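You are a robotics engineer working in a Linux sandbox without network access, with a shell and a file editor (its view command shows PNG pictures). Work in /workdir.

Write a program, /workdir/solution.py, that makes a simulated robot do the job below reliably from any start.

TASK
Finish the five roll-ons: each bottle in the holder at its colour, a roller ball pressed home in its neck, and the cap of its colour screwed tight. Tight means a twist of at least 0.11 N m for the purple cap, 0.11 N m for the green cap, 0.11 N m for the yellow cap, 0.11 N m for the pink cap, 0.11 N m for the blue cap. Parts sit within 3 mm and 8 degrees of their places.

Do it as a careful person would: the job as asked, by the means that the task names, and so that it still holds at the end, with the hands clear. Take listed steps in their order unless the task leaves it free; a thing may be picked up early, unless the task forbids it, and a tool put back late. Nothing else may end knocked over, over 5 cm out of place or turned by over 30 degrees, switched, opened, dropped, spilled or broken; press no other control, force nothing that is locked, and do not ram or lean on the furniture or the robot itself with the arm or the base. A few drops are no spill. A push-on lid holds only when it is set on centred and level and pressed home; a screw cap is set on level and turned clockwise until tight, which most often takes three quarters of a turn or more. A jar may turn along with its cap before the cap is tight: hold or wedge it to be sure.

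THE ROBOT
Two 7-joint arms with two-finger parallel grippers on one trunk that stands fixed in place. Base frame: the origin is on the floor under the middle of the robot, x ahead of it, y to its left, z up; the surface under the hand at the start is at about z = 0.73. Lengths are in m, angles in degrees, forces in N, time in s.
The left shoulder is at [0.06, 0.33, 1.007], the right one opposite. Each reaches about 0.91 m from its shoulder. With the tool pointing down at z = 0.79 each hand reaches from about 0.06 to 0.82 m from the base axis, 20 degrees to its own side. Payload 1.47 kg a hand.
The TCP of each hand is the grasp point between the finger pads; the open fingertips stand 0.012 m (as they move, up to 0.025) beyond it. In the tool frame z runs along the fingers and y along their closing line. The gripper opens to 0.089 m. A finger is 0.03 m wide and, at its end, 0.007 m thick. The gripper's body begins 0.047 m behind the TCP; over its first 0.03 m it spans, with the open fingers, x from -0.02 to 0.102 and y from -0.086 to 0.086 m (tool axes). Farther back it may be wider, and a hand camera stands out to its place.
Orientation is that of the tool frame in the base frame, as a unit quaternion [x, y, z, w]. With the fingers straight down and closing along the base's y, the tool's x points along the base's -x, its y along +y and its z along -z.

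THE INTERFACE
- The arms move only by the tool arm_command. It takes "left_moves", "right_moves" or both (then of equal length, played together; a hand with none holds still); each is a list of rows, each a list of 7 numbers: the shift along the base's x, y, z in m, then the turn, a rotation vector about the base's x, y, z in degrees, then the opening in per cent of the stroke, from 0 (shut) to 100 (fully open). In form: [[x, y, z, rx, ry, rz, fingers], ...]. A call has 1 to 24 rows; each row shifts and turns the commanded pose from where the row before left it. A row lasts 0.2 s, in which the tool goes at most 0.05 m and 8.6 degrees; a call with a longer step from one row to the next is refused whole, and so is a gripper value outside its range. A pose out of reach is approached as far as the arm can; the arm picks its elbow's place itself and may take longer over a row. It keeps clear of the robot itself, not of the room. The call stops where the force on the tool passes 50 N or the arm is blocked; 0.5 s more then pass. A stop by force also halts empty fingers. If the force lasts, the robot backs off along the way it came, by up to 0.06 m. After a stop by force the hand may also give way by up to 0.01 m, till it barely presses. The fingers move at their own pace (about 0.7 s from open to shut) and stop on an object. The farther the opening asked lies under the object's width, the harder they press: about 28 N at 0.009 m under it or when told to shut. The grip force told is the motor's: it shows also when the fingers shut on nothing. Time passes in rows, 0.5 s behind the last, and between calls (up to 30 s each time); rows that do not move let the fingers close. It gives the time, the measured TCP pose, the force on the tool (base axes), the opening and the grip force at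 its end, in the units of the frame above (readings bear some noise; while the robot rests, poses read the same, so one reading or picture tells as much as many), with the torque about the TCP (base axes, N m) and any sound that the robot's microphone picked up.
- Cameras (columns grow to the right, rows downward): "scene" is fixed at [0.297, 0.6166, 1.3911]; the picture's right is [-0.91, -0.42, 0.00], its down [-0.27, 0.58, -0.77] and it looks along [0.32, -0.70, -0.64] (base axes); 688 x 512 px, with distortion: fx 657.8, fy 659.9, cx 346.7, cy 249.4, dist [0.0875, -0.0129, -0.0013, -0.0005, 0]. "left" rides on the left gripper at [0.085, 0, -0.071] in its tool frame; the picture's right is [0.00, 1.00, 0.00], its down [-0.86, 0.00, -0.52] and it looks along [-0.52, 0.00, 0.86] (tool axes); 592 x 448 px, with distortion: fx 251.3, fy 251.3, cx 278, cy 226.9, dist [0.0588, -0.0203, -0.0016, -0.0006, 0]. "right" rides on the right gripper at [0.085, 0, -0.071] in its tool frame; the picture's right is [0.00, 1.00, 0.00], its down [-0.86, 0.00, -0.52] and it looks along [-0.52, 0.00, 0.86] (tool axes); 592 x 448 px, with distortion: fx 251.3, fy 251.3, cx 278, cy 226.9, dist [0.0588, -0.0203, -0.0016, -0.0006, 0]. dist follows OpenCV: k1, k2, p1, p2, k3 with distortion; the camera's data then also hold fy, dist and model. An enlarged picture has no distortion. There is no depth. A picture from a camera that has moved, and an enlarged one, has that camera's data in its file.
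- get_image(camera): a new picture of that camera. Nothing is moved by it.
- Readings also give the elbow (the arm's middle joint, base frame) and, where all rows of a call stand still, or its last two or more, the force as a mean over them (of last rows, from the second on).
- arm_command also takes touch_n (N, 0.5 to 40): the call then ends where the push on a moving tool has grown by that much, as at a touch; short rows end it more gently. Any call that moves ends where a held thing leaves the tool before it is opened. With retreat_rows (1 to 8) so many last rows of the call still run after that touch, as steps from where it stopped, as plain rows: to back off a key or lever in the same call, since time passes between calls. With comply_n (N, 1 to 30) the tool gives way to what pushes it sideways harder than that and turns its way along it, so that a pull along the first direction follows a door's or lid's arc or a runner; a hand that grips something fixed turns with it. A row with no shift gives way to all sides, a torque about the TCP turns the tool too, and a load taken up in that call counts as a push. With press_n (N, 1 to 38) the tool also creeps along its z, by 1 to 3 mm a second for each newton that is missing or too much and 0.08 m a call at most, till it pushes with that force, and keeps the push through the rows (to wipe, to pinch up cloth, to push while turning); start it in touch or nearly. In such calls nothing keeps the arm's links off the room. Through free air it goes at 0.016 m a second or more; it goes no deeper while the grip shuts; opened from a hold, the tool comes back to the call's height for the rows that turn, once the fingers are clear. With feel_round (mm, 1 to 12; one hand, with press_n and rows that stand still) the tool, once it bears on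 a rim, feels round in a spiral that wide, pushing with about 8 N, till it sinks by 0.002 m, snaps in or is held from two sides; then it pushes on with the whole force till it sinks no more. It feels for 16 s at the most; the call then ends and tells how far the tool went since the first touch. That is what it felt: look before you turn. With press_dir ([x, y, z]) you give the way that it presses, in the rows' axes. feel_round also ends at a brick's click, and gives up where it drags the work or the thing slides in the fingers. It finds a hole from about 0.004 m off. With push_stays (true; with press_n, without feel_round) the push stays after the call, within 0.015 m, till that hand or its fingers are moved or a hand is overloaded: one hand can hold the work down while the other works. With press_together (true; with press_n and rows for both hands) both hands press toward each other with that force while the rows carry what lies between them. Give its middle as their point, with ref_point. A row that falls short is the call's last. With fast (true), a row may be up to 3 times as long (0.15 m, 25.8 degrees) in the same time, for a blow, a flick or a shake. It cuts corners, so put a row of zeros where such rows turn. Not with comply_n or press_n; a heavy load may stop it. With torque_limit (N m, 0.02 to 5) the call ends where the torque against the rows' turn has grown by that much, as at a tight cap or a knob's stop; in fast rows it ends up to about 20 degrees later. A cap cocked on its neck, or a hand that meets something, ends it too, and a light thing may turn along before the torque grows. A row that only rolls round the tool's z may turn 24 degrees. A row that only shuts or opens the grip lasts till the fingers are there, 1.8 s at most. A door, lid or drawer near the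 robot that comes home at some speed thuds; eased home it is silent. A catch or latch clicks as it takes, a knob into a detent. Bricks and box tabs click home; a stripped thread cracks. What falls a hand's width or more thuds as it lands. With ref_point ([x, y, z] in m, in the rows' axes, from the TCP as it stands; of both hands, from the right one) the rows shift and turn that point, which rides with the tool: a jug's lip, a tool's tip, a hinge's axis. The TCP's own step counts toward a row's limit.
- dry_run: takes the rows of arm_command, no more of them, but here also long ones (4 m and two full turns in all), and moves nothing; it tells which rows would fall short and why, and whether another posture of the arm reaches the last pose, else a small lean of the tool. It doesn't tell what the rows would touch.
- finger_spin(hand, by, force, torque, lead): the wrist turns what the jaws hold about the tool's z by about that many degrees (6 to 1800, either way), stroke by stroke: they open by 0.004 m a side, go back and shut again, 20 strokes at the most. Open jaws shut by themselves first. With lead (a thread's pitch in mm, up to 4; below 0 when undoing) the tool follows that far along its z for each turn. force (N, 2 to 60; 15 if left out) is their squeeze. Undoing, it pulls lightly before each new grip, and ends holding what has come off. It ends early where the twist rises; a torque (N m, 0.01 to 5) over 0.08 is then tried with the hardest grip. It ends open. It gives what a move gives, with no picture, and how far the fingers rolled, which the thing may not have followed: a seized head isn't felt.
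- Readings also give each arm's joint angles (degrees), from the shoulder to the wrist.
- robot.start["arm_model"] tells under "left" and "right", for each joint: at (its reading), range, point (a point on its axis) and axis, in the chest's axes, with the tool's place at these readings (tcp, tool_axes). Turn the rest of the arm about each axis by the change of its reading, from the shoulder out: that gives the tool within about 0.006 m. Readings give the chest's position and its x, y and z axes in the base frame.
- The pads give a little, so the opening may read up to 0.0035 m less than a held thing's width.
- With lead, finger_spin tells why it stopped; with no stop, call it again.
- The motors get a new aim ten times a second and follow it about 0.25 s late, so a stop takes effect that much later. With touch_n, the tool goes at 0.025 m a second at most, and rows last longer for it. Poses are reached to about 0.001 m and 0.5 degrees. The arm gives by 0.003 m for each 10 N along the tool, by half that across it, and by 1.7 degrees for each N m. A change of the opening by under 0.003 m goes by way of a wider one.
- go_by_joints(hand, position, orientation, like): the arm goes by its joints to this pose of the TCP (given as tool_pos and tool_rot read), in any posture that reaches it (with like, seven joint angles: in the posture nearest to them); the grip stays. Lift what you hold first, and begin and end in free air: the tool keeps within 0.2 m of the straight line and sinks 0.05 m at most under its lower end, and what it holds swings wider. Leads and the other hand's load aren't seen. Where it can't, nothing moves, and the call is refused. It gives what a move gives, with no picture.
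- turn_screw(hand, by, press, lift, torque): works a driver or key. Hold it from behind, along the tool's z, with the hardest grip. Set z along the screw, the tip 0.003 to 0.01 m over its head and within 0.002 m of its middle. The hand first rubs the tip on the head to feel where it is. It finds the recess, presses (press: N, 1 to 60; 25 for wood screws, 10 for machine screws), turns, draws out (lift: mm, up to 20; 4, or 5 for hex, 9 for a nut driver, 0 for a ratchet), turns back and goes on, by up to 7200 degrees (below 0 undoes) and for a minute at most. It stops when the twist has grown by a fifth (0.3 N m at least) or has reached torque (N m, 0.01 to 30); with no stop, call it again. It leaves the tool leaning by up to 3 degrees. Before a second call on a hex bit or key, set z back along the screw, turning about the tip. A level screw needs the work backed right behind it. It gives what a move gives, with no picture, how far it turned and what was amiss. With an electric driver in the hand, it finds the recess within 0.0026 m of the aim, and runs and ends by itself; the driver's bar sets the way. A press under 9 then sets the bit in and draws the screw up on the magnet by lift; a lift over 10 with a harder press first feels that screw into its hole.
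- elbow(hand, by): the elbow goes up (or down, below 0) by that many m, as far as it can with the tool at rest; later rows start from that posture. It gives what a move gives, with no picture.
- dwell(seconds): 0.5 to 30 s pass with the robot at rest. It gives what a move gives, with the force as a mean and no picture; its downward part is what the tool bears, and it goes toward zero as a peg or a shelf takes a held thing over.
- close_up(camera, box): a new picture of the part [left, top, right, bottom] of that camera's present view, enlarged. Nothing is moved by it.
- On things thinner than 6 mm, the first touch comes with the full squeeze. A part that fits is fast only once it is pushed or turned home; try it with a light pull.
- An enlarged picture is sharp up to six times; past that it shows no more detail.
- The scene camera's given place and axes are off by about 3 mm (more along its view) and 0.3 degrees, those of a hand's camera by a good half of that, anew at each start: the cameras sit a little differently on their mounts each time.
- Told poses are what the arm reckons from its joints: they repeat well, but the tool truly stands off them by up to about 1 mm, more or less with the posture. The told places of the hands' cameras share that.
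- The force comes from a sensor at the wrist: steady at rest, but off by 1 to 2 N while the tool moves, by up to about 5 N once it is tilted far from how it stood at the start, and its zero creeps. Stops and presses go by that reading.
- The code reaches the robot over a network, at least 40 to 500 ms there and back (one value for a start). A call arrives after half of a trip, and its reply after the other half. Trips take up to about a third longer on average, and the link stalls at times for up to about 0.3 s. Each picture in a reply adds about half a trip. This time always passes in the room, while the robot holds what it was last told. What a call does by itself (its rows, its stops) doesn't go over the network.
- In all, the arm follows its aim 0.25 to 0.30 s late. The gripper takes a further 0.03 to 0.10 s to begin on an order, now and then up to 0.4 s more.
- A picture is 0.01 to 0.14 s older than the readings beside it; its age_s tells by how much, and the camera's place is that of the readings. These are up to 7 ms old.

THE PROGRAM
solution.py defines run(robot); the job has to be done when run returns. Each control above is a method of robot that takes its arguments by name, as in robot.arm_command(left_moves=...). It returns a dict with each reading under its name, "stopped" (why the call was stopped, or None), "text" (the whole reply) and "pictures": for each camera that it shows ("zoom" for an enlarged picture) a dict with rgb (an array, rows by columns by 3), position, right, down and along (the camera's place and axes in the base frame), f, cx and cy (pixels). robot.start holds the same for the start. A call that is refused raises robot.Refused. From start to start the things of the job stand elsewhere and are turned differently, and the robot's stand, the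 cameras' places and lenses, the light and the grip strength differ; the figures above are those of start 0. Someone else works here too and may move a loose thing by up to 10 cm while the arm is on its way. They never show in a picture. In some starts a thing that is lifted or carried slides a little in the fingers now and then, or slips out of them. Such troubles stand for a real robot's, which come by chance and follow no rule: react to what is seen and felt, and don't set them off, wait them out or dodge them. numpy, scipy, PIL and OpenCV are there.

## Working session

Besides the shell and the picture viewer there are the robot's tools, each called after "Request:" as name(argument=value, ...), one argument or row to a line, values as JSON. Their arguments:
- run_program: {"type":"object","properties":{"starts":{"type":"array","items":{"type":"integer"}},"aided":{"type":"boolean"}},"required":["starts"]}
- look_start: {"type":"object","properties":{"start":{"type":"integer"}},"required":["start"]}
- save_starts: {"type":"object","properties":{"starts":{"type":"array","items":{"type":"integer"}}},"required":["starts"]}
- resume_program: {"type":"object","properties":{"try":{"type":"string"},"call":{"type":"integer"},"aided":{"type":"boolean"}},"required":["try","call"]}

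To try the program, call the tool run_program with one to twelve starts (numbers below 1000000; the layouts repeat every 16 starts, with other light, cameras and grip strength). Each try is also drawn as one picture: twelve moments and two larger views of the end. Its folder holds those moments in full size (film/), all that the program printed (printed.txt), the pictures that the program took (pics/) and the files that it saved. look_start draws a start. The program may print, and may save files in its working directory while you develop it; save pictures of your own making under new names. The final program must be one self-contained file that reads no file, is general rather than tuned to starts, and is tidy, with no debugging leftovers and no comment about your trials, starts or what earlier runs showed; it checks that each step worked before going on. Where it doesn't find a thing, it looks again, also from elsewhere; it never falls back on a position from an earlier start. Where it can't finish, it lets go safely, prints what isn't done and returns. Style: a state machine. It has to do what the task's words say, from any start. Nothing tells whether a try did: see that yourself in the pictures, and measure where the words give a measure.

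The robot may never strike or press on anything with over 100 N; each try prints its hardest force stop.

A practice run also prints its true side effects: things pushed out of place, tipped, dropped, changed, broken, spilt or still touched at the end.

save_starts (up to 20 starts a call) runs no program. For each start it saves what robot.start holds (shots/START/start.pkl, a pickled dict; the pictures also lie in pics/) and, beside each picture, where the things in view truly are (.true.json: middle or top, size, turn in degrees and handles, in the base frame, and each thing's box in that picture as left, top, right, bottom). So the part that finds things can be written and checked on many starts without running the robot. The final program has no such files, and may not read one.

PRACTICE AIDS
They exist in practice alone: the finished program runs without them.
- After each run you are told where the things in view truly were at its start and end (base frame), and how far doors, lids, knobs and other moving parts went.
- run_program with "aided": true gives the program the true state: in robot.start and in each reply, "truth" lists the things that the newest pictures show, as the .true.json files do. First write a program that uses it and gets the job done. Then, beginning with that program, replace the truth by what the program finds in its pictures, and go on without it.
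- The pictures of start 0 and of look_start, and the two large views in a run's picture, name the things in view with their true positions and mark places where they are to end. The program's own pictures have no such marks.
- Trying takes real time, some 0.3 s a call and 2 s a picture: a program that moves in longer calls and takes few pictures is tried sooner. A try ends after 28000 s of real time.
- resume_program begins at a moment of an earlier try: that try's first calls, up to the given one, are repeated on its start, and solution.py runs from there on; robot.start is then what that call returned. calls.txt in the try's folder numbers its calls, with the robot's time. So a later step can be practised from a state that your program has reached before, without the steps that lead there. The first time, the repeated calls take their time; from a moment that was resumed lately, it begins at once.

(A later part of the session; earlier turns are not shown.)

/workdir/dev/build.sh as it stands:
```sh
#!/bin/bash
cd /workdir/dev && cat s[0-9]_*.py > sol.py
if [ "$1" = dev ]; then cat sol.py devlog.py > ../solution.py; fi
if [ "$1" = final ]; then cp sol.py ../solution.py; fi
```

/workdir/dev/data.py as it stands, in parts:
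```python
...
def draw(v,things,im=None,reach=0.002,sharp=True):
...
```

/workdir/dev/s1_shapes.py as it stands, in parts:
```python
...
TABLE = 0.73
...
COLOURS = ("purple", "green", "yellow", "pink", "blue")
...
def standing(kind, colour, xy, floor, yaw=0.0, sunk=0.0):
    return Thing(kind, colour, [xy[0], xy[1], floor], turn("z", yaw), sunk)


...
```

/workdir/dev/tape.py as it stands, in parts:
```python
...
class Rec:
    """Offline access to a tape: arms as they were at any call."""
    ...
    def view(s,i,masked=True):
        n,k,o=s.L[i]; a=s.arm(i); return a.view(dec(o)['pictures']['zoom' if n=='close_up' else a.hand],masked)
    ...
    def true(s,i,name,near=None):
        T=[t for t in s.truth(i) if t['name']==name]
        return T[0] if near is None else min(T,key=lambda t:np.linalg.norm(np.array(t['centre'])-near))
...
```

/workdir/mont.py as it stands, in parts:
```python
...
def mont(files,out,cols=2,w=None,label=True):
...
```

View /workdir/start0/pics/000_scene.png

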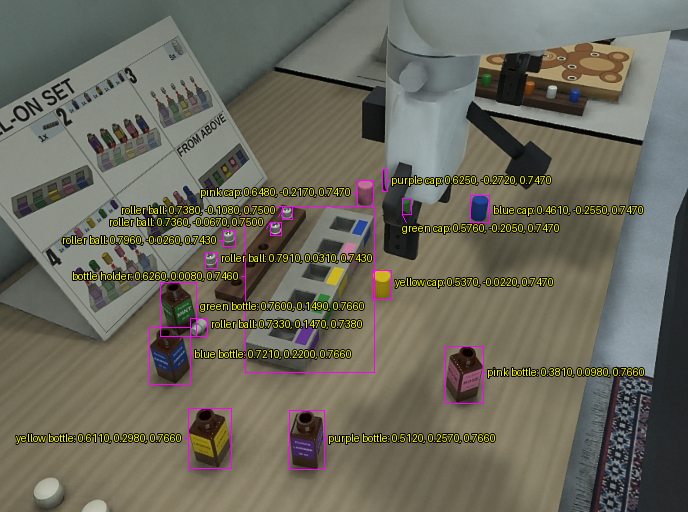

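```bash
cd /workdir; cut -c1-210 runs/009_start2/dev.txt | sed -n 1,260p
```

```text
[   0    0.0] SURVEY None right
[   6   13.6]     camera left True [-0.7  1.2  2. ]
[  19   31.3]     camera right True [-2.6  0.4 -0.6]
[  27   42.0]      holder [ 0.5208 -0.0685  0.73  ] yaw -86.3 score 0.70 | err [0.8 0.5 0. ] true yaw -86 tilt 0
[  27   42.0]      purple bottle [0.5199 0.1462 0.766 ] yaw 50 tilt 0.0 score 0.80 | err [-0.1  1.2  0. ] true yaw 48 tilt 0
[  27   42.0]      roller ball [ 0.6713 -0.1014  0.75  ] yaw 0 tilt 0.0 score 0.84 | err [ 1.3  0.6 -0. ] true yaw 90 tilt 0
[  27   42.0]      roller ball [ 0.7448 -0.1567  0.743 ] yaw 0 tilt 0.0 score 0.82 | err [0.8 0.3 0. ] true yaw 72 tilt 0
[  27   42.0]      roller ball [0.6482 0.1324 0.743 ] yaw 0 tilt 0.0 score 0.78 | err [-0.8  1.4  0. ] true yaw -51 tilt 0
[  27   42.0]      roller ball [ 0.6112 -0.0185  0.743 ] yaw 0 tilt 0.0 score 0.74 | err [0.2 1.5 0. ] true yaw -2 tilt 0
[  27   42.0]      roller ball [0.7882 0.5686 0.7384] yaw -84 tilt 97.0 score 0.68 | err [139.2 437.6  -4.6] true yaw -51 tilt 0
[  27   42.0]      purple cap [ 0.5651 -0.2623  0.7475] yaw 0 tilt 0.0 score 0.72 | err [ 1.1 -0.3  0.5] true yaw 6 tilt 0
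[  27   42.0]      green bottle [0.5877 0.191  0.766 ] yaw 21 tilt 0.0 score 0.56 | err [-0.3  1.   0. ] true yaw -69 tilt 0
[  27   42.0]      green cap [ 0.6164 -0.1941  0.7475] yaw 0 tilt 0.0 score 0.79 | err [0.4 0.9 0.5] true yaw -2 tilt 0
[  27   42.0]      yellow bottle [0.5476 0.2857 0.766 ] yaw 41 tilt 0.0 score 0.66 | err [0.6 1.7 0. ] true yaw -51 tilt 0
[  27   42.0]      yellow cap [ 0.3728 -0.2436  0.7475] yaw 0 tilt 0.0 score 0.92 | err [-0.2  1.4  0.5] true yaw -17 tilt 0
[  27   42.0]      pink bottle [0.389  0.0046 0.766 ] yaw -21 tilt 0.0 score 0.78 | err [-0.   1.6  0. ] true yaw -110 tilt 0
[  27   42.0]      pink cap [ 0.6423 -0.3628  0.7475] yaw 0 tilt 0.0 score 0.90 | err [ 2.3 -0.8  0.5] true yaw -118 tilt 0
[  27   42.0]      blue bottle [0.5936 0.1224 0.766 ] yaw 68 tilt 0.0 score 0.77 | err [-0.4  1.4  0. ] true yaw -23 tilt 0
[  27   42.0]      blue cap [ 0.5622 -0.3283  0.7475] yaw 0 tilt 0.0 score 0.91 | err [ 1.2 -0.3  0.5] true yaw -141 tilt 0
[  27   42.0] PLAN pink bottle right cost 0.1 grip [0.389  0.0046 0.7918] 69/0 open 0.045 -> pink [ 0.5245 -0.1263  0.8038] 4/0
[  27   42.0] APPROACH pink right
[  33   56.9]     refit pink bottle [0.3895 0.0022 0.766 ] yaw 70 tilt 0.0 score 0.84 | err [ 0.5 -0.8  0. ] true yaw -110 tilt 0
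[  33   56.9] GRASP pink right
[  35   63.1]     arm_command 5  [] [0.3894, 0.0021, 0.7907] [0.5, -0.9, 0.2] 0.0451
[  37   67.0] CARRY pink right
[  38   69.9] ALIGN pink right
[  41   71.0]     held pink bottle [ 0.5224 -0.1254  0.8822] yaw 4 tilt 1.4 score 0.00 | err [-1.6 -0.4 -1.8] true yaw -176 tilt 0 in hand [-1.9 -0.1 29.9] w 0.0301
[  41   71.0]      holder [ 0.5205 -0.0694  0.7291] yaw -86.3 score 0.79 | err [ 0.5 -0.4 -0.9] true yaw -86 tilt 0
[  45   75.0]     held pink bottle [ 0.5235 -0.1277  0.8176] yaw 3 tilt 1.3 score 0.00 | err [-2.5 -0.7 -1.4] true yaw -176 tilt 0 in hand [-1.8 -0.2 29.7] w 0.0301
[  45   75.0]      holder [ 0.5201 -0.0696  0.7296] yaw -86.4 score 0.81 | err [ 0.1 -0.6 -0.4] true yaw -86 tilt 0
[  45   75.0] SEAT pink right
[  47   78.4]     arm_command 5  [] [0.524, -0.1275, 0.8301] [-0.1, -0.3, -0.9] 0.0301
[  48   82.9]     arm_command 6 row 19 (right hand): TOUCH [] [0.5247, -0.1274, 0.8059] [-0.1, -0.2, 0.3] 0.0301
[  48   82.9]     let go [-0.1  0.3 -1.3] w 0.0301
[  50   86.2] CHECK pink right
[  54   88.7]      holder [ 0.5205 -0.0698  0.7298] yaw -86.3 score 0.79 | err [ 0.5 -0.8 -0.2] true yaw -86 tilt 0
[  54   88.7]     seated pink bottle [ 0.524  -0.1272  0.7764] yaw -86 tilt 0.0 score 0.81 | err [-1.  -0.2 -1.6] true yaw -176 tilt 0 off [-0.3  0.4 -1.3]
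[  54   88.7] PLAN purple bottle right cost 0.1 grip [0.5199 0.1462 0.7918] 50/0 open 0.045 -> purple [0.5131 0.046  0.8036] 4/0
[  54   88.7] APPROACH purple right
[  60   94.5]     refit purple bottle [0.52   0.1439 0.766 ] yaw 48 tilt 0.0 score 0.75 | err [ 0.  -1.1  0. ] true yaw 48 tilt 0
[  60   94.5] GRASP purple right
[  62  100.7]     arm_command 5  [] [0.5198, 0.1437, 0.7929] [-0.1, -0.2, 0.3] 0.0451
[  64  104.6] CARRY purple right
[  65  106.9] ALIGN purple right
[  68  108.0]     held purple bottle [0.5121 0.046  0.8862] yaw 4 tilt 1.8 score 0.00 | err [-1.9 -1.  -1.8] true yaw 4 tilt 0 in hand [-1.7 -0.2 28.7] w 0.0301
[  68  108.0]      holder [ 0.5212 -0.07    0.7291] yaw -86.3 score 0.75 | err [ 1.2 -1.  -0.9] true yaw -86 tilt 0
[  72  112.0]     held purple bottle [0.5117 0.0461 0.8181] yaw 4 tilt 1.7 score 0.00 | err [-1.3 -0.9 -1.9] true yaw 4 tilt 0 in hand [-1.7 -0.1 28.6] w 0.0301
[  72  112.0]      holder [ 0.5205 -0.0701  0.7293] yaw -86.2 score 0.76 | err [ 0.5 -1.1 -0.7] true yaw -86 tilt 0
[  72  112.0] SEAT purple right
[  74  115.4]     arm_command 5  [] [0.5138, 0.0452, 0.8288] [0.3, 0.0, -0.3] 0.0301
[  75  120.3]     arm_command 6 row 21 (right hand): TOUCH [] [0.5139, 0.0452, 0.805] [0.1, 0.0, 0.5] 0.0301
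[  75  120.3]     let go [ 0.6 -0.4 -0.8] w 0.0301
[  77  123.5] CHECK purple right
[  81  126.4]      holder [ 0.5207 -0.0701  0.7292] yaw -86.3 score 0.70 | err [ 0.7 -1.1 -0.8] true yaw -86 tilt 0
[  81  126.4]     seated purple bottle [0.5135 0.0452 0.7766] yaw -87 tilt 0.0 score 0.61 | err [-0.5 -0.8 -1.4] true yaw 4 tilt 0 off [ 0.3 -0.4 -0.9]
[  81  126.4] PLAN green bottle left cost 0.3 grip [0.5877 0.191  0.7918] 21/0 open 0.045 -> green [ 0.5169 -0.0122  0.8031] -86/0
[  81  126.4] APPROACH green right
[  88  137.1]     refit green bottle [0.587  0.1902 0.766 ] yaw 20 tilt 0.0 score 0.70 | err [-1.   0.2  0. ] true yaw -69 tilt 0
[  88  137.1] GRASP green left
[  90  143.3]     arm_command 5  [] [0.5871, 0.1901, 0.793] [0.3, 0.0, 0.2] 0.0451
[  92  147.4] CARRY green left
[  93  151.3] ALIGN green left
[  96  152.5]     held green bottle [ 0.5168 -0.0097  0.8864] yaw -87 tilt 0.9 score 0.00 | err [-0.2  2.3 -1.6] true yaw -176 tilt 1 in hand [-1.7 -0.1 28.9] w 0.0301
[  96  152.5]      holder [ 0.5203 -0.0685  0.7297] yaw -86.6 score 0.95 | err [ 0.3  0.5 -0.3] true yaw -86 tilt 0
[ 100  156.4]     held green bottle [ 0.5169 -0.0098  0.8172] yaw -87 tilt 0.9 score 0.00 | err [-0.1  3.2 -2.8] true yaw -176 tilt 1 in hand [-1.9 -0.1 29.1] w 0.0301
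[ 100  156.4]      holder [ 0.52   -0.0687  0.7294] yaw -86.5 score 0.96 | err [-0.   0.3 -0.6] true yaw -86 tilt 0
[ 100  156.4] SEAT green left
[ 102  159.8]     arm_command 5  [] [0.5161, -0.0123, 0.8293] [-0.2, -0.2, -0.5] 0.0301
[ 103  164.5]     arm_command 6 row 20 (left hand): TOUCH [] [0.5161, -0.0115, 0.8047] [0.4, 1.2, 0.7] 0.0301
[ 103  164.5]     let go [-0.3  0.6 -1.9] w 0.0301
[ 105  167.7] CHECK green left
[ 109  171.0]      holder [ 0.5196 -0.0682  0.7289] yaw -86.4 score 0.94 | err [-0.4  0.8 -1.1] true yaw -86 tilt 0
[ 109  171.0]     seated green bottle [ 0.5161 -0.0104  0.7764] yaw -87 tilt 0.0 score 0.41 | err [-0.9  1.6 -1.6] true yaw -176 tilt 0 off [ 0.1 -0.1 -0.4]
[ 109  171.0] PLAN yellow bottle left cost 0.3 grip [0.5476 0.2857 0.7918] 311/0 open 0.045 -> yellow [ 0.5196 -0.0681  0.8027] -86/0
[ 109  171.0] APPROACH yellow left
[ 115  176.5]     refit yellow bottle [0.5469 0.2846 0.766 ] yaw 39 tilt 0.0 score 0.74 | err [-0.1  0.6  0. ] true yaw -51 tilt 0
[ 115  176.5] GRASP yellow left
[ 117  182.7]     arm_command 5  [] [0.547, 0.2844, 0.7923] [0.1, 0.1, 0.5] 0.0451
[ 119  186.6] CARRY yellow left
[ 120  189.9] ALIGN yellow left
[ 123  191.0]     held yellow bottle [ 0.5196 -0.0656  0.8865] yaw 4 tilt 1.6 score 0.00 | err [-0.4  2.4 -2.5] true yaw -86 tilt 1 in hand [-2.1 -0.  28.2] w 0.0301
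[ 123  191.0]      holder [ 0.5207 -0.0685  0.7296] yaw -86.6 score 0.94 | err [ 0.7  0.5 -0.4] true yaw -86 tilt 0
[ 127  194.9]     held yellow bottle [ 0.5204 -0.0683  0.8182] yaw 4 tilt 1.2 score 0.00 | err [-0.6  1.7 -1.8] true yaw -86 tilt 0 in hand [-1.7 -0.1 27.4] w 0.0301
[ 127  194.9]      holder [ 0.5202 -0.0687  0.7296] yaw -86.5 score 0.97 | err [ 0.2  0.3 -0.4] true yaw -86 tilt 0
[ 127  194.9] SEAT yellow left
[ 129  198.4]     arm_command 5  [] [0.52, -0.0691, 0.8275] [0.2, 0.0, -0.6] 0.0301
[ 130  203.2]     arm_command 6 row 21 (left hand): TOUCH [] [0.5202, -0.0693, 0.8043] [-0.1, 0.2, 1.0] 0.0301
[ 130  203.2]     let go [ 0.   0.4 -0.7] w 0.0301
[ 132  206.4] CHECK yellow left
[ 136  209.5]      holder [ 0.5204 -0.0682  0.7298] yaw -86.5 score 0.95 | err [ 0.4  0.8 -0.2] true yaw -86 tilt 0
[ 136  209.5]     seated yellow bottle [ 0.5198 -0.0682  0.7766] yaw -87 tilt 0.0 score 0.53 | err [-0.2  1.8 -1.4] true yaw -86 tilt 0 off [-0.5  0.  -1.2]
[ 136  209.5] PLAN blue bottle left cost 0.5 grip [0.5904 0.1237 0.792 ] 338/8 open 0.045 -> blue [ 0.5272 -0.1806  0.8036] -87/8
[ 136  209.5] APPROACH blue left
[ 142  214.2]     refit blue bottle [0.5935 0.1213 0.766 ] yaw 68 tilt 0.0 score 0.71 | err [-0.5  0.3  0. ] true yaw -23 tilt 0
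[ 142  214.2] GRASP blue left
[ 144  220.7]     arm_command 5  [] [0.5901, 0.1223, 0.7917] [0.3, 0.3, 0.3] 0.0451
[ 146  224.5]     arm_command  row 9 (left hand): the held thing left the tool; the commanded pose is now the  [] [0.5902, 0.1221, 0.9085] [-0.1, 0.2, 0.4] 0.0
[ 146  224.5]   !! Trouble the left arm was stopped on its way: row 9 (left hand): the held thing left the tool; the commanded pose is now the measured one
[ 146  224.5] RECOVER blue left
[ 146  224.5] SURVEY blue left
[ 164  250.9]      holder [ 0.5208 -0.0689  0.73  ] yaw -86.3 score 0.54 | err [0.8 0.1 0. ] true yaw -86 tilt 0
[ 164  250.9]      roller ball [0.6489 0.1325 0.743 ] yaw 0 tilt 0.0 score 0.82 | err [-0.1  1.5  0. ] true yaw -51 tilt 0
[ 164  250.9]      roller ball [ 0.7449 -0.1561  0.743 ] yaw 0 tilt 0.0 score 0.81 | err [0.9 0.9 0. ] true yaw 72 tilt 0
[ 164  250.9]      roller ball [ 0.6707 -0.0157  0.75  ] yaw 0 tilt 0.0 score 0.77 | err [ 0.7  2.3 -0. ] true yaw 90 tilt 0
[ 164  250.9]      roller ball [ 0.6705 -0.1015  0.75  ] yaw 0 tilt 0.0 score 0.72 | err [ 0.5  0.5 -0. ] true yaw 90 tilt 0
[ 164  250.9]      roller ball [ 0.6114 -0.0189  0.743 ] yaw 0 tilt 0.0 score 0.66 | err [0.4 1.1 0. ] true yaw -2 tilt 0
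[ 164  250.9]      purple cap [ 0.5654 -0.2619  0.7475] yaw 0 tilt 0.0 score 0.73 | err [1.4 0.1 0.5] true yaw 6 tilt 0
[ 164  250.9]      green cap [ 0.6161 -0.1957  0.7475] yaw 0 tilt 0.0 score 0.84 | err [ 0.1 -0.7  0.5] true yaw -2 tilt 0
[ 164  250.9]      yellow cap [ 0.3726 -0.2441  0.7475] yaw 0 tilt 0.0 score 0.90 | err [-0.4  0.9  0.5] true yaw -17 tilt 0
[ 164  250.9]      pink cap [ 0.6414 -0.3629  0.7475] yaw 0 tilt 0.0 score 0.93 | err [ 1.4 -0.9  0.5] true yaw -118 tilt 0
[ 164  250.9]      blue bottle [0.606  0.1236 0.766 ] yaw -28 tilt 0.0 score 0.75 | err [-0.   2.6  0. ] true yaw -30 tilt 0
[ 164  250.9]      blue cap [ 0.5624 -0.3284  0.7475] yaw 0 tilt 0.0 score 0.85 | err [ 1.4 -0.4  0.5] true yaw -141 tilt 0
[ 164  250.9] PLAN blue bottle right cost 1.0 grip [0.6044 0.1206 0.792 ] 62/8 open 0.045 -> blue [ 0.5285 -0.1882  0.804 ] 94/8
[ 164  250.9] APPROACH blue right
[ 170  260.5]     refit blue bottle [0.6067 0.1205 0.766 ] yaw 60 tilt 0.0 score 0.80 | err [ 0.7 -0.5  0. ] true yaw -30 tilt 0
[ 170  260.5] GRASP blue right
[ 172  266.7]     arm_command 5  [] [0.6049, 0.1176, 0.7919] [0.1, -0.6, 0.3] 0.0448
[ 174  270.7] CARRY blue right
[ 175  273.9] ALIGN blue right
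[ 178  275.0]     held blue bottle [ 0.5274 -0.1858  0.8863] yaw -266 tilt 1.1 score 0.00 | err [ 0.4 -1.8 -1.7] true yaw 4 tilt 0 in hand [-1.9 -0.1 27.3] w 0.0301
[ 178  275.0]      holder [ 0.5199 -0.0693  0.7301] yaw -86.3 score 0.96 | err [-0.1 -0.3  0.1] true yaw -86 tilt 0
[ 182  278.9]     held blue bottle [ 0.5277 -0.1866  0.8177] yaw -265 tilt 1.2 score 0.00 | err [-0.3 -2.6 -1.3] true yaw 4 tilt 0 in hand [-2.  -0.2 27.5] w 0.0301
[ 182  278.9]      holder [ 0.5197 -0.0696  0.7302] yaw -86.2 score 0.98 | err [-0.3 -0.6  0.2] true yaw -86 tilt 0
[ 182  278.9] SEAT blue right
[ 184  282.4]     arm_command 5  [] [0.5278, -0.1878, 0.829] [0.3, -0.4, -1.0] 0.0301
[ 185  287.4]     arm_command 6 row 22 (right hand): TOUCH [] [0.5275, -0.1888, 0.8038] [0.6, -1.3, 0.6] 0.0301
[ 185  287.4]     let go [-0.3 -0.8 -2. ] w 0.0301
[ 187  290.7] CHECK blue right
[ 191  294.6]      holder [ 0.5203 -0.0694  0.7296] yaw -86.0 score 0.65 | err [ 0.3 -0.4 -0.4] true yaw -86 tilt 0
[ 191  294.6]     seated blue bottle [ 0.5272 -0.1848  0.7778] yaw -87 tilt 0.0 score 0.62 | err [ 0.2 -0.8 -0.2] true yaw 4 tilt 0 off [-1.2  0.3  0.3]
[ 191  294.6] PLAN roller ball right cost 0.0 grip [ 0.6705 -0.1015  0.7739] 15/0 open 0.03 -> yellow [ 0.5203 -0.0694  0.8415] 30/0
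[ 191  294.6] APPROACH yellow right
[ 197  300.4]     refit roller ball [ 0.6707 -0.1023  0.75  ] yaw 0 tilt 0.0 score 0.92 | err [ 0.7 -0.3 -0. ] true yaw 90 tilt 0
[ 197  300.4] GRASP yellow right
[ 199  307.4]     arm_command 5  [] [0.6705, -0.1026, 0.7738] [0.4, -1.1, -0.3] 0.0301
[ 201  311.1] CARRY yellow right
[ 202  313.2] ALIGN yellow right
[ 205  314.3]     held roller ball [ 0.5208 -0.0695  0.8642] yaw 15 tilt 0.3 score 0.00 | err [ 0.8 -0.5  0.2] true yaw 105 tilt 0 in hand [ 0.1  0.  24.5] w 0.0147
[ 205  314.3]      holder [ 0.5208 -0.0697  0.7297] yaw -86.3 score 0.69 | err [ 0.8 -0.7 -0.3] true yaw -86 tilt 0
[ 205  314.3]     seated yellow bottle [ 0.5205 -0.0705  0.7777] yaw -87 tilt 0.0 score 0.59 | err [ 0.5 -0.5 -0.3] true yaw -86 tilt 0 off [-0.3 -0.8  0. ]
[ 205  314.3] SEAT yellow right
[ 207  318.6]     arm_command 5  [] [0.52, -0.0705, 0.8535] [0.4, -0.8, -0.2] 0.0147
[ 208  322.9]     arm_command 17 row 18 (right hand): TOUCH ['heard: snap'] [0.521, -0.0705, 0.8421] [0.7, -0.3, 0.5] 0.0147
[ 208  322.9]     let go [ 0.8  0.1 -0.1] w 0.0147
[ 210  325.7] CHECK yellow right
[ 214  328.2]      holder [ 0.5206 -0.0699  0.7296] yaw -86.3 score 0.68 | err [ 0.6 -0.9 -0.4] true yaw -86 tilt 0
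[ 214  328.2]     seated roller ball [ 0.5208 -0.0704  0.8185] yaw -86 tilt 0.0 score 0.72 | err [ 0.8 -0.4  0.5] true yaw 106 tilt 1 off [ 0.2 -0.5  0.9]
[ 214  328.2] PLAN roller ball right cost 0.0 grip [ 0.6114 -0.0189  0.7669] 15/0 open 0.03 -> blue [ 0.5281 -0.1856  0.8416] 15/0
[ 214  328.2] APPROACH blue right
[ 220  333.0]     refit roller ball [ 0.6121 -0.0205  0.743 ] yaw 0 tilt 0.0 score 0.90 | err [ 1.1 -0.5  0. ] true yaw -2 tilt 0
[ 220  333.0] GRASP blue right
[ 222  340.3]     arm_command 5  [] [0.6119, -0.0207, 0.7662] [-0.1, -0.8, 0.3] 0.0294
[ 224  344.3] CARRY blue right
[ 225  346.6] ALIGN blue right
[ 228  347.8]     held roller ball [ 0.5277 -0.1854  0.8645] yaw 0 tilt 0.0 score 0.00 | err [ 0.7 -0.4 -0.5] true yaw -1 tilt 0 in hand [ 0.3  0.  23.3] w 0.0147
[ 228  347.8]      holder [ 0.5177 -0.0691  0.73  ] yaw -84.1 score 0.51 | err [-2.3 -0.1 -0. ] true yaw -86 tilt 0
[ 228  347.8]     seated blue bottle [ 0.5275 -0.1848  0.7782] yaw -87 tilt 0.0 score 0.70 | err [ 0.5 -0.8  0.2] true yaw 4 tilt 0 off [-2.  -0.4  0.3]
[ 228  347.8] SEAT blue right
[ 230  351.9]     arm_command 5  [] [0.5283, -0.1844, 0.8543] [0.0, -0.5, -0.4] 0.0147
[ 231  355.9]     arm_command 17 row 17 (right hand): TOUCH ['heard: snap'] [0.5289, -0.1843, 0.8411] [0.8, -1.2, 0.9] 0.0147
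[ 231  355.9]     let go [ 1.7  0.6 -0.2] w 0.0147
[ 233  358.7] CHECK blue right
[ 237  361.2]      holder [ 0.5173 -0.0688  0.7301] yaw -83.8 score 0.54 | err [-2.7  0.2  0.1] true yaw -86 tilt 0
[ 237  361.2]     seated roller ball [ 0.5295 -0.1847  0.8196] yaw -84 tilt 0.0 score 0.77 | err [1.5 0.3 1.6] true yaw -1 tilt 1 off [-0.3 -0.6  1.5]
[ 237  361.2] PLAN roller ball right cost 0.4 grip [ 0.6676 -0.0175  0.7745] 30/8 open 0.03 -> purple [0.5024 0.044  0.8426] 45/8
[ 237  361.2] APPROACH purple right
[ 243  366.5]     refit roller ball [ 0.6707 -0.0182  0.75  ] yaw 0 tilt 0.0 score 0.97 | err [ 0.7 -0.2 -0. ] true yaw 90 tilt 0
[ 243  366.5] GRASP purple right
[ 245  373.5]     arm_command 5  [] [0.6681, -0.0207, 0.7738] [0.5, -0.6, -0.3] 0.0294
[ 247  377.1] CARRY purple right
[ 248  379.4] ALIGN purple right
[ 251  380.6]     held roller ball [0.5046 0.0466 0.8648] yaw 15 tilt 0.4 score 0.00 | err [ 0.6 -0.4  1.8] true yaw 102 tilt 0 in hand [ 0.1  0.  24.1] w 0.0147
[ 251  380.6]      holder [ 0.5213 -0.0703  0.7296] yaw -86.4 score 0.94 | err [ 1.3 -1.3 -0.4] true yaw -86 tilt 0
[ 251  380.6]     seated purple bottle [0.5148 0.0457 0.7777] yaw -87 tilt 0.0 score 0.43 | err [ 0.8 -0.3 -0.3] true yaw 4 tilt 0 off [0.7 0.2 0.2]
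[ 255  383.9]     held roller ball [0.5145 0.0457 0.8471] yaw 15 tilt 0.4 score 0.00 | err [ 0.5 -0.3  2.1] true yaw 102 tilt 0 in hand [ 0.1  0.  24.1] w 0.0147
[ 255  383.9]      holder [ 0.5196 -0.0705  0.7285] yaw -86.5 score 0.95 | err [-0.4 -1.5 -1.5] true yaw -86 tilt 0
[ 255  383.9]     seated purple bottle [0.5131 0.0449 0.7762] yaw -87 tilt 0.0 score 0.18 | err [-0.9 -1.1 -1.8] true yaw 4 tilt 0 off [ 0.5 -0.4  0. ]
[ 255  383.9] SEAT purple right
[ 257  387.4]     arm_command 5  [] [0.5104, 0.0421, 0.8527] [1.1, -0.3, 2.1] 0.0147
[ 258  391.3]     arm_command 17 row 16 (right hand): TOUCH ['heard: snap'] [0.5111, 0.043, 0.8438] [0.5, 0.1, 1.4] 0.0147
[ 258  391.3]     let go [0.7 0.7 3.7] w 0.0147
[ 260  394.1] CHECK purple right
[ 264  396.8]      holder [ 0.5194 -0.0706  0.7295] yaw -87.4 score 0.78 | err [-0.6 -1.6 -0.5] true yaw -86 tilt 0
[ 264  396.8]     seated roller ball [0.5135 0.0457 0.8188] yaw -87 tilt 0.0 score 0.76 | err [ 0.5 -0.3  0.8] true yaw 102 tilt 1 off [-0.5  0.4  1.4]
[ 264  396.8] PLAN roller ball left cost 0.0 grip [0.6489 0.1325 0.7669] 345/0 open 0.03 -> pink [ 0.522  -0.1285  0.8415] 315/0
[ 264  396.8] APPROACH pink right
[ 272  409.1]     refit roller ball [0.6488 0.1317 0.743 ] yaw 0 tilt 0.0 score 0.78 | err [-0.2  0.7  0. ] true yaw -51 tilt 0
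[ 272  409.1] GRASP pink left
[ 274  416.5]     arm_command 5  [] [0.6493, 0.1317, 0.7666] [0.0, -0.2, 0.6] 0.0301
[ 276  420.5] CARRY pink left
[ 277  423.4] ALIGN pink left
[ 280  424.6]     held roller ball [ 0.5217 -0.1277  0.865 ] yaw -30 tilt 0.1 score 0.00 | err [-0.3  0.3 -1. ] true yaw -81 tilt 0 in hand [-0.4  0.  23.5] w 0.0147
[ 280  424.6]      holder [ 0.5192 -0.0676  0.7289] yaw -86.1 score 0.91 | err [-0.8  1.4 -1.1] true yaw -86 tilt 0
[ 280  424.6]     seated pink bottle [ 0.5242 -0.1252  0.7769] yaw -86 tilt 0.0 score 0.53 | err [-0.8  1.8 -1.1] true yaw -176 tilt 0 off [1.1 0.4 0.1]
[ 284  427.9]     held roller ball [ 0.525  -0.1251  0.8462] yaw -30 tilt 0.1 score 0.00 | err [-0.  -0.1 -0.8] true yaw -81 tilt 0 in hand [-0.4  0.  23.5] w 0.0147
[ 284  427.9]      holder [ 0.5192 -0.0678  0.729 ] yaw -85.8 score 0.82 | err [-0.8  1.2 -1. ] true yaw -86 tilt 0
[ 284  427.9]     seated pink bottle [ 0.5243 -0.1253  0.7769] yaw -87 tilt 0.0 score 0.50 | err [-0.7  1.7 -1.1] true yaw -176 tilt 0 off [ 0.9  0.4 -0. ]
[ 284  427.9] SEAT pink left
[ 286  431.4]     arm_command 5  [] [0.5245, -0.1256, 0.8514] [0.0, 0.2, 0.3] 0.0147
[ 287  435.9]     arm_command 17 row 19 (left hand): TOUCH ['heard: snap'] [0.5252, -0.1263, 0.8409] [-0.2, 0.0, 1.0] 0.0147
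[ 287  435.9]     let go [ 0.6 -0.7  0.4] w 0.0147
[ 289  438.7] CHECK pink left
[ 293  441.8]      holder [ 0.5196 -0.0677  0.7291] yaw -85.7 score 0.77 | err [-0.4  1.3 -0.9] true yaw -86 tilt 0
[ 293  441.8]     seated roller ball [ 0.5244 -0.126   0.8176] yaw -86 tilt 0.0 score 0.73 | err [ 0.4  1.  -0.4] true yaw -81 tilt 1 off [ 0.4 -0.4  0.5]
[ 293  441.8] PLAN roller ball right cost 0.8 grip [ 0.7382 -0.1579  0.7668] 15/16 open 0.03 -> green [ 0.5093 -0.0134  0.8409] 30/16
[ 293  441.8] APPROACH green left
[ 301  454.7]     refit roller ball [ 0.7445 -0.1572  0.743 ] yaw 0 tilt 0.0 score 0.96 | err [ 0.5 -0.2  0. ] true yaw 72 tilt 0
[ 301  454.7] GRASP green right
[ 303  462.1]     arm_command 5  [] [0.738, -0.1586, 0.7673] [0.5, -0.6, 0.4] 0.0294
[ 305  466.0] CARRY green right
[ 306  468.7] ALIGN green right
[ 309  469.8]     held roller ball [ 0.5129 -0.0113  0.8596] yaw 15 tilt 1.8 score 0.00 | err [-1.1 -1.3 -5.4] true yaw 87 tilt 0 in hand [-3.5  0.1 29.6] w 0.0147
[ 309  469.8]      holder [ 0.5208 -0.0697  0.7289] yaw -86.3 score 0.96 | err [ 0.8 -0.7 -1.1] true yaw -86 tilt 0
[ 309  469.8]     seated green bottle [ 0.5173 -0.0125  0.7769] yaw -87 tilt 0.0 score 0.11 | err [ 0.3 -0.5 -1.1] true yaw -176 tilt 0 off [ 0.3 -0.7  0. ]
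[ 313  473.2]     held roller ball [ 0.5174 -0.0121  0.8463] yaw 15 tilt 1.8 score 0.00 | err [-0.6 -1.1 -5.7] true yaw 87 tilt 0 in hand [-3.6  0.  29.7] w 0.0147
[ 313  473.2]      holder [ 0.5198 -0.0697  0.7282] yaw -86.4 score 0.95 | err [-0.2 -0.7 -1.8] true yaw -86 tilt 0
[ 313  473.2]     seated green bottle [ 0.5168 -0.0125  0.7762] yaw -87 tilt 0.0 score 0.07 | err [-0.2 -0.5 -1.8] true yaw -176 tilt 0 off [ 0.6 -0.6  0. ]
[ 313  473.2] SEAT green right
[ 315  476.7]     arm_command 5  [] [0.5125, -0.0146, 0.8574] [0.5, -0.3, -0.1] 0.0147
[ 316  481.1]     arm_command 17 row 19 (right hand): TOUCH ['heard: snap'] [0.5133, -0.0139, 0.8426] [0.6, -1.1, 1.2] 0.0147
[ 316  481.1]     let go [ 0.2  0.6 -3.2] w 0.0147
[ 318  484.0] CHECK green right
[ 322  486.6]      holder [ 0.5205 -0.07    0.7296] yaw -86.9 score 0.66 | err [ 0.5 -1.  -0.4] true yaw -86 tilt 0
[ 322  486.6]     seated roller ball [ 0.5174 -0.0117  0.8176] yaw -87 tilt 0.0 score 0.73 | err [ 0.4 -0.7 -0.4] true yaw 87 tilt 1 off [0.  0.4 0. ]
[ 322  486.6] PLAN yellow cap right cost 0.0 grip [ 0.3726 -0.2441  0.7691] 15/0 open 0.041 -> yellow [ 0.5205 -0.07    0.8392] 30/0
[ 322  486.6] APPROACH yellow right
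[ 328  493.0]     refit yellow cap [ 0.373  -0.2452  0.7475] yaw 0 tilt 0.0 score 1.00 | err [-0.  -0.2  0.5] true yaw -17 tilt 0
[ 328  493.0] GRASP yellow right
[ 330  500.1]     arm_command 5  [] [0.373, -0.2454, 0.7704] [0.6, -0.4, 0.4] 0.0406
[ 332  504.0] CARRY yellow right
[ 333  506.5] ALIGN yellow right
[ 336  507.6]     held yellow cap [ 0.5203 -0.0704  0.8689] yaw 15 tilt 0.7 score 0.00 | err [ 0.3 -0.4 -1.1] true yaw -3 tilt 0 in hand [-0.7 -0.  23.5] w 0.0259
[ 336  507.6]      holder [ 0.5205 -0.0699  0.7294] yaw -86.3 score 0.66 | err [ 0.5 -0.9 -0.6] true yaw -86 tilt 0
[ 336  507.6]     seated roller ball [ 0.5203 -0.0706  0.8176] yaw -86 tilt 0.0 score 0.66 | err [ 0.3 -0.6 -0.4] true yaw 106 tilt 0 off [-0.2 -0.7  0.2]
[ 336  507.6] SEAT yellow right
[ 338  511.7]     arm_command 5  [] [0.5208, -0.0701, 0.8603] [0.2, -0.6, 0.3] 0.0259
[ 339  515.5]     arm_command 5 row 15 (right hand): TOUCH [] [0.5209, -0.0703, 0.8469] [0.5, -0.5, 0.3] 0.0259
[ 339  515.5]     let go [-0.1 -0.1  6.1] w 0.0259
[ 341  518.3] CHECK yellow right
[ 345  520.8]      holder [ 0.5204 -0.0699  0.7294] yaw -86.3 score 0.64 | err [ 0.4 -0.9 -0.6] true yaw -86 tilt 0
[ 345  520.8]     seated yellow cap [ 0.5208 -0.0707  0.8238] yaw -86 tilt 0.0 score 0.98 | err [-0.2 -0.7 -0.2] true yaw -3 tilt 0 off [ 0.4 -0.7  6.4]
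[ 345  520.8] SCREW yellow right
[ 347  524.8]     arm_command 5  [] [0.5212, -0.0706, 0.8446] [0.3, -0.5, 0.1] 0.04
[ 348  583.5]     finger_spin  the twist at the wrist rose to the torque asked for ['fingers rolled: 713.0', 'strokes: 7'] [0.5209, -0.0697, 0.8398] [0.3, -0.7, 0.2] 0.0397
[ 349  585.0] CHECK yellow right
[ 353  588.1]      holder [ 0.5207 -0.0697  0.7297] yaw -86.6 score 0.57 | err [ 0.7 -0.7 -0.3] true yaw -86 tilt 0
[ 353  588.1]     seated yellow cap [ 0.5208 -0.0698  0.8178] yaw -87 tilt 0.0 score 0.94 | err [-0.2  0.2 -0.2] true yaw -3 tilt 0 off [ 0.1 -0.1  0.1]
[ 353  588.1] PLAN blue cap right cost 0.0 grip [ 0.5624 -0.3284  0.7691] 0/0 open 0.041 -> blue [ 0.5275 -0.1855  0.8394] 15/0
[ 353  588.1] APPROACH blue right
[ 359  593.9]     refit blue cap [ 0.5614 -0.3287  0.7475] yaw 0 tilt 0.0 score 0.97 | err [ 0.4 -0.7  0.5] true yaw -141 tilt 0
[ 359  593.9] GRASP blue right
[ 361  601.0]     arm_command 5  [] [0.5613, -0.3289, 0.7683] [0.6, -0.4, 0.0] 0.0416
[ 363  605.1] CARRY blue right
[ 364  607.2] ALIGN blue right
[ 367  608.4]     held blue cap [ 0.5273 -0.1853  0.8689] yaw 15 tilt 1.5 score 0.00 | err [ 0.3 -0.3 -1.1] true yaw -126 tilt 1 in hand [-0.3 -0.1 21.7] w 0.0256
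[ 367  608.4]      holder [ 0.5177 -0.0688  0.73  ] yaw -84.1 score 0.54 | err [-2.3  0.2  0. ] true yaw -86 tilt 0
[ 367  608.4]     seated roller ball [ 0.5286 -0.1847  0.8183] yaw -84 tilt 0.0 score 0.77 | err [0.6 0.3 0.3] true yaw -1 tilt 0 off [-1.  -0.5  0.3]
[ 367  608.4] SEAT blue right
[ 369  612.4]     arm_command 5  [] [0.5299, -0.1849, 0.8598] [0.7, -0.5, -0.3] 0.0256
[ 370  614.9]     arm_command 5 row 9 (right hand): TOUCH [] [0.5298, -0.1849, 0.8528] [0.2, 0.1, 0.2] 0.0256
```

```bash
cd /workdir; cut -c1-190 runs/009_start2/dev.txt | sed -n 260,345p | grep -v "refit\|CARRY\|GRASP\|APPROACH" | cut -c1-175
```

```text
[ 370  614.9]     arm_command 5 row 9 (right hand): TOUCH [] [0.5298, -0.1849, 0.8528] [0.2, 0.1, 0.2] 0.0256
[ 371  616.4] ALIGN blue right
[ 374  617.5]     held blue cap [ 0.529  -0.1842  0.8699] yaw 15 tilt 1.4 score 0.00 | err [-0.  -0.2 -1.1] true yaw -126 tilt 0 in hand [-0.3 -0.1 21.7] w 0.0256
[ 374  617.5]      holder [ 0.5174 -0.0687  0.7299] yaw -84.1 score 0.58 | err [-2.6  0.3 -0.1] true yaw -86 tilt 0
[ 374  617.5]     seated roller ball [ 0.5284 -0.1847  0.818 ] yaw -84 tilt 0.0 score 0.75 | err [ 0.4 -0.7  0. ] true yaw -1 tilt 0 off [-1.  -0.6  0.1]
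[ 374  617.5] SEAT blue right
[ 376  621.6]     arm_command 5  [] [0.5297, -0.1851, 0.8594] [0.5, -0.5, 0.0] 0.0256
[ 377  624.3]     arm_command 5 row 10 (right hand): TOUCH [] [0.5298, -0.1843, 0.8523] [0.2, -0.5, 0.4] 0.0256
[ 378  625.8]   !! Trouble the blue cap does not go in
[ 378  625.8] RECOVER blue right
[ 381  630.7]   !! Trouble the right arm does not get to its place
[ 381  630.7] RECOVER blue right
[ 384  633.6]   !! Trouble the right arm does not get to its place
[ 384  633.6] RECOVER blue right
[ 387  636.5]   !! Trouble the right arm does not get to its place
[ 387  636.5] RECOVER blue right
[ 390  639.4]   !! Trouble the right arm does not get to its place
[ 390  639.4] RECOVER blue right
[ 393  642.3]   !! Trouble the right arm does not get to its place
[ 393  642.3] RECOVER blue right
[ 396  645.1]   !! Trouble the right arm does not get to its place
[ 396  645.1] RECOVER blue right
[ 399  648.0]   !! Trouble the right arm does not get to its place
[ 399  648.0] RECOVER blue right
[ 402  650.9]   !! Trouble the right arm does not get to its place
[ 402  650.9] RECOVER blue right
[ 405  653.8]   !! Trouble the right arm does not get to its place
[ 405  653.8] RECOVER blue right
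[ 408  656.7]   !! Trouble the right arm does not get to its place
[ 408  656.7] RECOVER blue right
[ 411  659.6]   !! Trouble the right arm does not get to its place
[ 411  659.6] RECOVER blue right
[ 414  662.5]   !! Trouble the right arm does not get to its place
[ 414  662.5] RECOVER blue right
[ 417  665.3]   !! Trouble the right arm does not get to its place
[ 417  665.3] RECOVER blue right
[ 420  668.2]   !! Trouble the right arm does not get to its place
[ 420  668.2] RECOVER blue right
[ 423  671.1]   !! Trouble the right arm does not get to its place
[ 423  671.1] RECOVER blue right
[ 426  674.0]   !! Trouble the right arm does not get to its place
[ 426  674.0] RECOVER blue right
[ 429  676.9]   !! Trouble the right arm does not get to its place
[ 429  676.9] RECOVER blue right
[ 432  679.8]   !! Trouble the right arm does not get to its place
[ 432  679.8] RECOVER blue right
[ 435  682.7]   !! Trouble the right arm does not get to its place
[ 435  682.7] RECOVER blue right
[ 438  685.5]   !! Trouble the right arm does not get to its place
[ 438  685.5] RECOVER blue right
[ 441  688.4]   !! Trouble the right arm does not get to its place
[ 441  688.4] RECOVER blue right
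[ 444  691.3]   !! Trouble the right arm does not get to its place
[ 444  691.3] RECOVER blue right
[ 447  694.2]   !! Trouble the right arm does not get to its place
[ 447  694.2] RECOVER blue right
[ 450  697.1]   !! Trouble the right arm does not get to its place
[ 450  697.1] RECOVER blue right
[ 453  700.0]   !! Trouble the right arm does not get to its place
[ 453  700.0] RECOVER blue right
[ 456  702.9]   !! Trouble the right arm does not get to its place
[ 456  702.9] RECOVER blue right
[ 459  705.8]   !! Trouble the right arm does not get to its place
[ 459  705.8] RECOVER blue right
[ 462  708.7]   !! Trouble the right arm does not get to its place
[ 462  708.7] RECOVER blue right
[ 465  711.6]   !! Trouble the right arm does not get to its place
[ 465  711.6] RECOVER blue right
[ 468  714.5]   !! Trouble the right arm does not get to its place
[ 468  714.5] RECOVER blue right
[ 471  717.4]   !! Trouble the right arm does not get to its place
[ 471  717.4] RECOVER blue right
[ 474  720.3]   !! Trouble the right arm does not get to its place
[ 474  720.3] RECOVER blue right
[ 477  723.2]   !! Trouble the right arm does not get to its place
[ 477  723.2] RECOVER blue right
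[ 480  726.1]   !! Trouble the right arm does not get to its place
[ 480  726.1] RECOVER blue right
[ 483  729.0]   !! Trouble the right arm does not get to its place
[ 483  729.0] RECOVER blue right
[ 486  731.9]   !! Trouble the right arm does not get to its place
[ 486  731.9] RECOVER blue right
[ 489  734.9]   !! Trouble the right arm does not get to its place
[ 489  734.9] FINISH blue right
[ 492  737.7]   !! Trouble the right arm does not get to its place
[ 492  737.7] END cpu 40
```

```bash
cd /workdir; cat dev/data.py; cat mont.py; cat tmp/mk.py; cat tmp/h4.py
```

```text
import pickle,sys,numpy as np,cv2
sys.path.insert(0,'/workdir'); sys.path.insert(0,'/workdir/dev')
from sol import *
from mont import mont
def mkview(e,ref=None,shift=0):
    p,R=e['pose']; v=View(e['pic'],p+R@CAMERA_AT,ref)
    v.hide([q@R.T+p for q in finger_pieces(e['w'])+BODY_PIECES[:1]],0.002*v.focal[0]/0.1)
    v.tag=e['tag']; v.hand=e['hand']; v.e=e
    return v
def load(run):
    L=pickle.load(open(f'/workdir/runs/{run}/log.pkl','rb')); V=[mkview(e) for e in L]
    for h in HANDS:
        ref=table_colour([v for v in V if v.hand==h and v.tag=='survey'])
        for v in V:
            if v.hand==h: v.table_rgb=ref
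        f=[v for v in V if v.hand==h and v.tag=='fingers'][0]; f.clear[:]=1; p=f.e['pose'][0]; R=f.axes.T@CAMERA_AXES; f.origin=p+R@CAMERA_AT
        c,_=camera_error(f,p,R)
        for v in V:
            if v.hand==h: v.origin=v.e['pose'][0]+v.axes.T@CAMERA_AXES@(CAMERA_AT+c)
    return V
def bgr(v): return np.clip(v.rgb[:,:,::-1]*(130/v.table_rgb.mean()),0,255).astype('u1').copy()
BG={'purple':(200,0,130),'green':(0,170,0),'yellow':(0,220,230),'pink':(200,150,255),'blue':(255,80,0),'glass':(0,0,255),'white':(255,255,255),'table':(70,70,70),'brown':(0,80,130)}
def classes(v):
    im=np.zeros(v.rgb.shape,'f4')
    for k in ('table','brown','white','glass')+COLOURS:
        m=v.map(k)[...,None]; im=im*(1-m)+m*np.array(BG[k])
    im[v.clear<.5]=im[v.clear<.5]*0.4+(60,40,0)
    return im.astype('u1')
def draw(v,things,im=None,reach=0.002,sharp=True):
    im=bgr(v) if im is None else im
    for th in things:
        for name,pts,nor,step,lines,_ in trace(th,v,reach):
            off,sure=find_edges(v,name,lines,sharp)
            for l,n,s,o,u in zip(lines,nor,step,off,sure):
                cv2.circle(im,tuple((l[10]*8).round().astype(int)),5,(0,255,0),-1,cv2.LINE_AA,3)
                if u>.3: cv2.circle(im,tuple(((l[10]+n*s*o)*8).round().astype(int)),5,(0,0,255),-1,cv2.LINE_AA,3)
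    return im
def showmap(Hh):
    im=cv2.applyColorMap((np.sqrt(np.clip((Hh-TABLE)/0.28,0,1))*255).astype('u1'),cv2.COLORMAP_TURBO)[::-1,::-1]
    return np.ascontiguousarray(im)
import sys,cv2,numpy as np
def mont(files,out,cols=2,w=None,label=True):
    ims=[]
    for f in files:
        im=cv2.imread(f) if isinstance(f,str) else f
        if w: im=cv2.resize(im,(w,int(im.shape[0]*w/im.shape[1])),interpolation=cv2.INTER_AREA)
        im=im.copy()
        if label and isinstance(f,str): cv2.putText(im,f.split('/')[-1],(3,14),0,0.5,(0,255,255),1)
        ims.append(im)
    H=max(i.shape[0] for i in ims); W=max(i.shape[1] for i in ims)
    rows=(len(ims)+cols-1)//cols
    M=np.zeros((rows*H,cols*W,3),np.uint8)
    for k,i in enumerate(ims): M[k//cols*H:k//cols*H+i.shape[0],k%cols*W:k%cols*W+i.shape[1]]=i
    cv2.imwrite(out,M)
if __name__=='__main__':
    mont(sys.argv[4:],sys.argv[1],int(sys.argv[2]),int(sys.argv[3]) or None)
# cache of examine events with views for offline fitting
import sys; sys.path.insert(0,'/workdir/dev')
from tape import *
D=[]
for run in sys.argv[2:]:
    r=Rec(run)
    for e,h,g,H in grasps(r):
        name=f"{e[3] or 'roller'} {e[2]}"; t0=r.true(e[1],name,e[4])
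        if t0['tilt']>5: continue
        a=r.arm(g,h); pg,Rg,tilt=a.pose.p.copy(),a.R.copy(),a.pose.tilt
        zt=t0['centre'][2]+(0.0005 if e[2]=='cap' else 0)
        th=standing(e[2],e[3],t0['centre'],zt-LENGTH[e[2]]/2,e[5],BALL_STEM*(e[2]=='ball' and zt>0.747))
        d=dict(run=run,hand=h,kind=e[2],colour=e[3],tilt=tilt,true=(th.p,th.R,th.sunk),grip=(pg,Rg),near=(e[1]-1,e[1]),held=[])
        for i in H:
            a=r.arm(i); t1=r.true(i,name,a.pose.p); d['held'].append((i,(np.array(t1['centre'])-a.pose.p)@a.R))
        D.append(d)
pickle.dump(D,open(sys.argv[1],'wb'))
import sys; sys.path.insert(0,'/workdir/dev')
from tape import *
import sol
D=pickle.load(open('tmp/d9.pkl','rb')); R={}
kind=sys.argv[1]
def rnd(r0,z0,r,sg): return [(r0-r*(1-np.cos(a)),z0+sg*r*(1-np.sin(a))) for a in np.radians([0,30,60,90])]
def shape(q):
    q=q*1e-3
    if kind=='bottle':
        hw,cr,rb,sh,rs,nr,nt,nc,l0,l1,lw,lf=q
        return [lathe((cr-rb,0),(cr,rb),(cr,sh-rs),(cr-rs,sh),corner=hw-cr),lathe((nr,sh),(nr,nt-0.004),(nr-nc,nt))],(l0,l1,lw,lf)
    if kind=='cap':
        r,h,c,b=q; return [lathe((r,b),(r,h-0.002),(r-c,h))],None
    sr,sc,fr,f0,br,bt,tr,tz=q
    return [lathe((sr-sc,0),(sr,0.0012),(sr,f0)),lathe((fr,f0),(fr,f0+0.001)),lathe((br,f0+0.001),(br,bt),(tr,0.0245),(0.0015,tz))],None
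q0={'bottle':[14.9,3.2,1.5,56.2,1,10.3,72,1.3,21,53.5,12.3,15],'cap':[12.95,35,1.15,0],'ball':[6.2,1,8.8,9.2,7.55,20.2,3.5,25.8]}[kind]; q0=np.array(q0,float)
def setm(q):
    S,l=shape(q); sol.SHAPES[kind]=S
    if l: sol.LABEL=((-l[2],l[2]),(l[0],l[1])); sol.WIDTH['bottle']=2*l[3]
obs=[]
for d in D:
    if d['kind']!=kind: continue
    r=R.get(d['run']) or R.setdefault(d['run'],Rec(d['run']))
    th=Thing(d['kind'],d['colour'],*d['true']); obs.append((th,r.view(d['near'][1])))
    pg,Rg=d['grip']; h=th.at((th.p-pg)@Rg,Rg.T@th.R); h.sunk=0; h.p[1]-=h.middle[1]
    i,p1=d['held'][0]
    if np.linalg.norm(p1-h.middle)<0.0012:
        v=r.view(i); a=r.arm(i); a.held=h; obs.append((a.load[0],v))
def dist(th,v,px):
    out=[]
    for (pieces,_,_),P in zip(features(th,v),px):
        ds=[]
        for pc in pieces:
            h=cv2.convexHull(v.project(th.world(pc)).astype('f4'))[:,0].astype(float); s=np.roll(h,-1,0)-h; n=s[:,::-1]*(1,-1)/(np.hypot(*s.T)[:,None]+1e-9)
            ds.append((P@n.T-(h*n).sum(1)).max(1))
        out.append(np.min(ds,0))
    return np.concatenate(out)/v.scale(th.middle)*1e3
q=q0.copy()
for it in range(3):
    setm(q); A=np.eye(len(q))/1.0**2; b=(q0-q)/1.0**2; sh=[]; rms=[]
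    for th0,v in obs:
        setm(q); th=fit(th0,[v],on_floor(th0),(0.002,0.0015,0.001),sharp=True); px=[]; W=[]
        for pieces,name,count in features(th,v):
            pts,nor=outline(pieces,th,v,count); st=np.maximum(0.001*v.focal[0]/v.depth(pts),3)/8
            lines=v.project(pts)[:,None]+nor[:,None]*(st[:,None]*np.arange(-10,11))[...,None]
            off,sure=find_edges(v,name,lines,True); px.append(lines[:,10]+nor*(st*off)[:,None]); W.append(sure)
        n0=len(px); e=dist(th,v,px); w=np.concatenate(W)/(1+(e/0.2)**2)**2/0.2**2/8
        try:
            J=[]
            for k in range(len(q)):
                setm(q+np.eye(len(q))[k]*0.1); J.append((dist(th,v,px)-e)/0.1)
            setm(q); J=np.array(J).T
        except ValueError: continue
        K=np.array([(dist(th.at(th.p+ax*1e-4),v,px)-e)/0.1 for ax in np.eye(3)]).T
        P=np.diag(1/np.array([.5,.5,.4])**2); off=(th.p-th0.p)*1e3
        Kw=K.T*w; M=np.linalg.inv(Kw@K+P); C=(J.T*w)@K; g=Kw@e+P@off
        A+=(J.T*w)@J-C@M@C.T; b+=-(J.T*w)@e+C@M@g; sh.append(off@Pose(0,heading(v.axes[0])+90,0).R); rms.append(np.sqrt((w*e*e).sum()/w.sum()))
    q=q+np.linalg.solve(A,b); print(len(obs),q.round(2),'shift',np.mean(sh,0).round(2),'rms',np.mean(rms).round(3))
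print('sd',np.sqrt(np.diag(np.linalg.inv(A))).round(2))
```

```bash
cd /workdir; dev/build.sh; cat > tmp/a1.py <<'E'
import sys; sys.path.insert(0,'/workdir/dev')
from tape import *
r=Rec('009_start2')
t=r.true(228,'bottle holder'); print(t)
H=standing('holder',list(COLOURS),t['centre'],TABLE,-86.3)
ims=[]
for i in (227,228,254,255):
    v=r.view(i); ims.append(cv2.resize(draw(v,[H]),(740,560)))
mont(ims,'tmp/a.png',2)
E
python3 tmp/a1.py
```

```text
{'name': 'bottle holder', 'centre': [0.52, -0.069, 0.746], 'size': [0.304, 0.08, 0.032], 'yaw': -86.0, 'tilt': 0, 'foot_top_z': [0.73, 0.762]}
```

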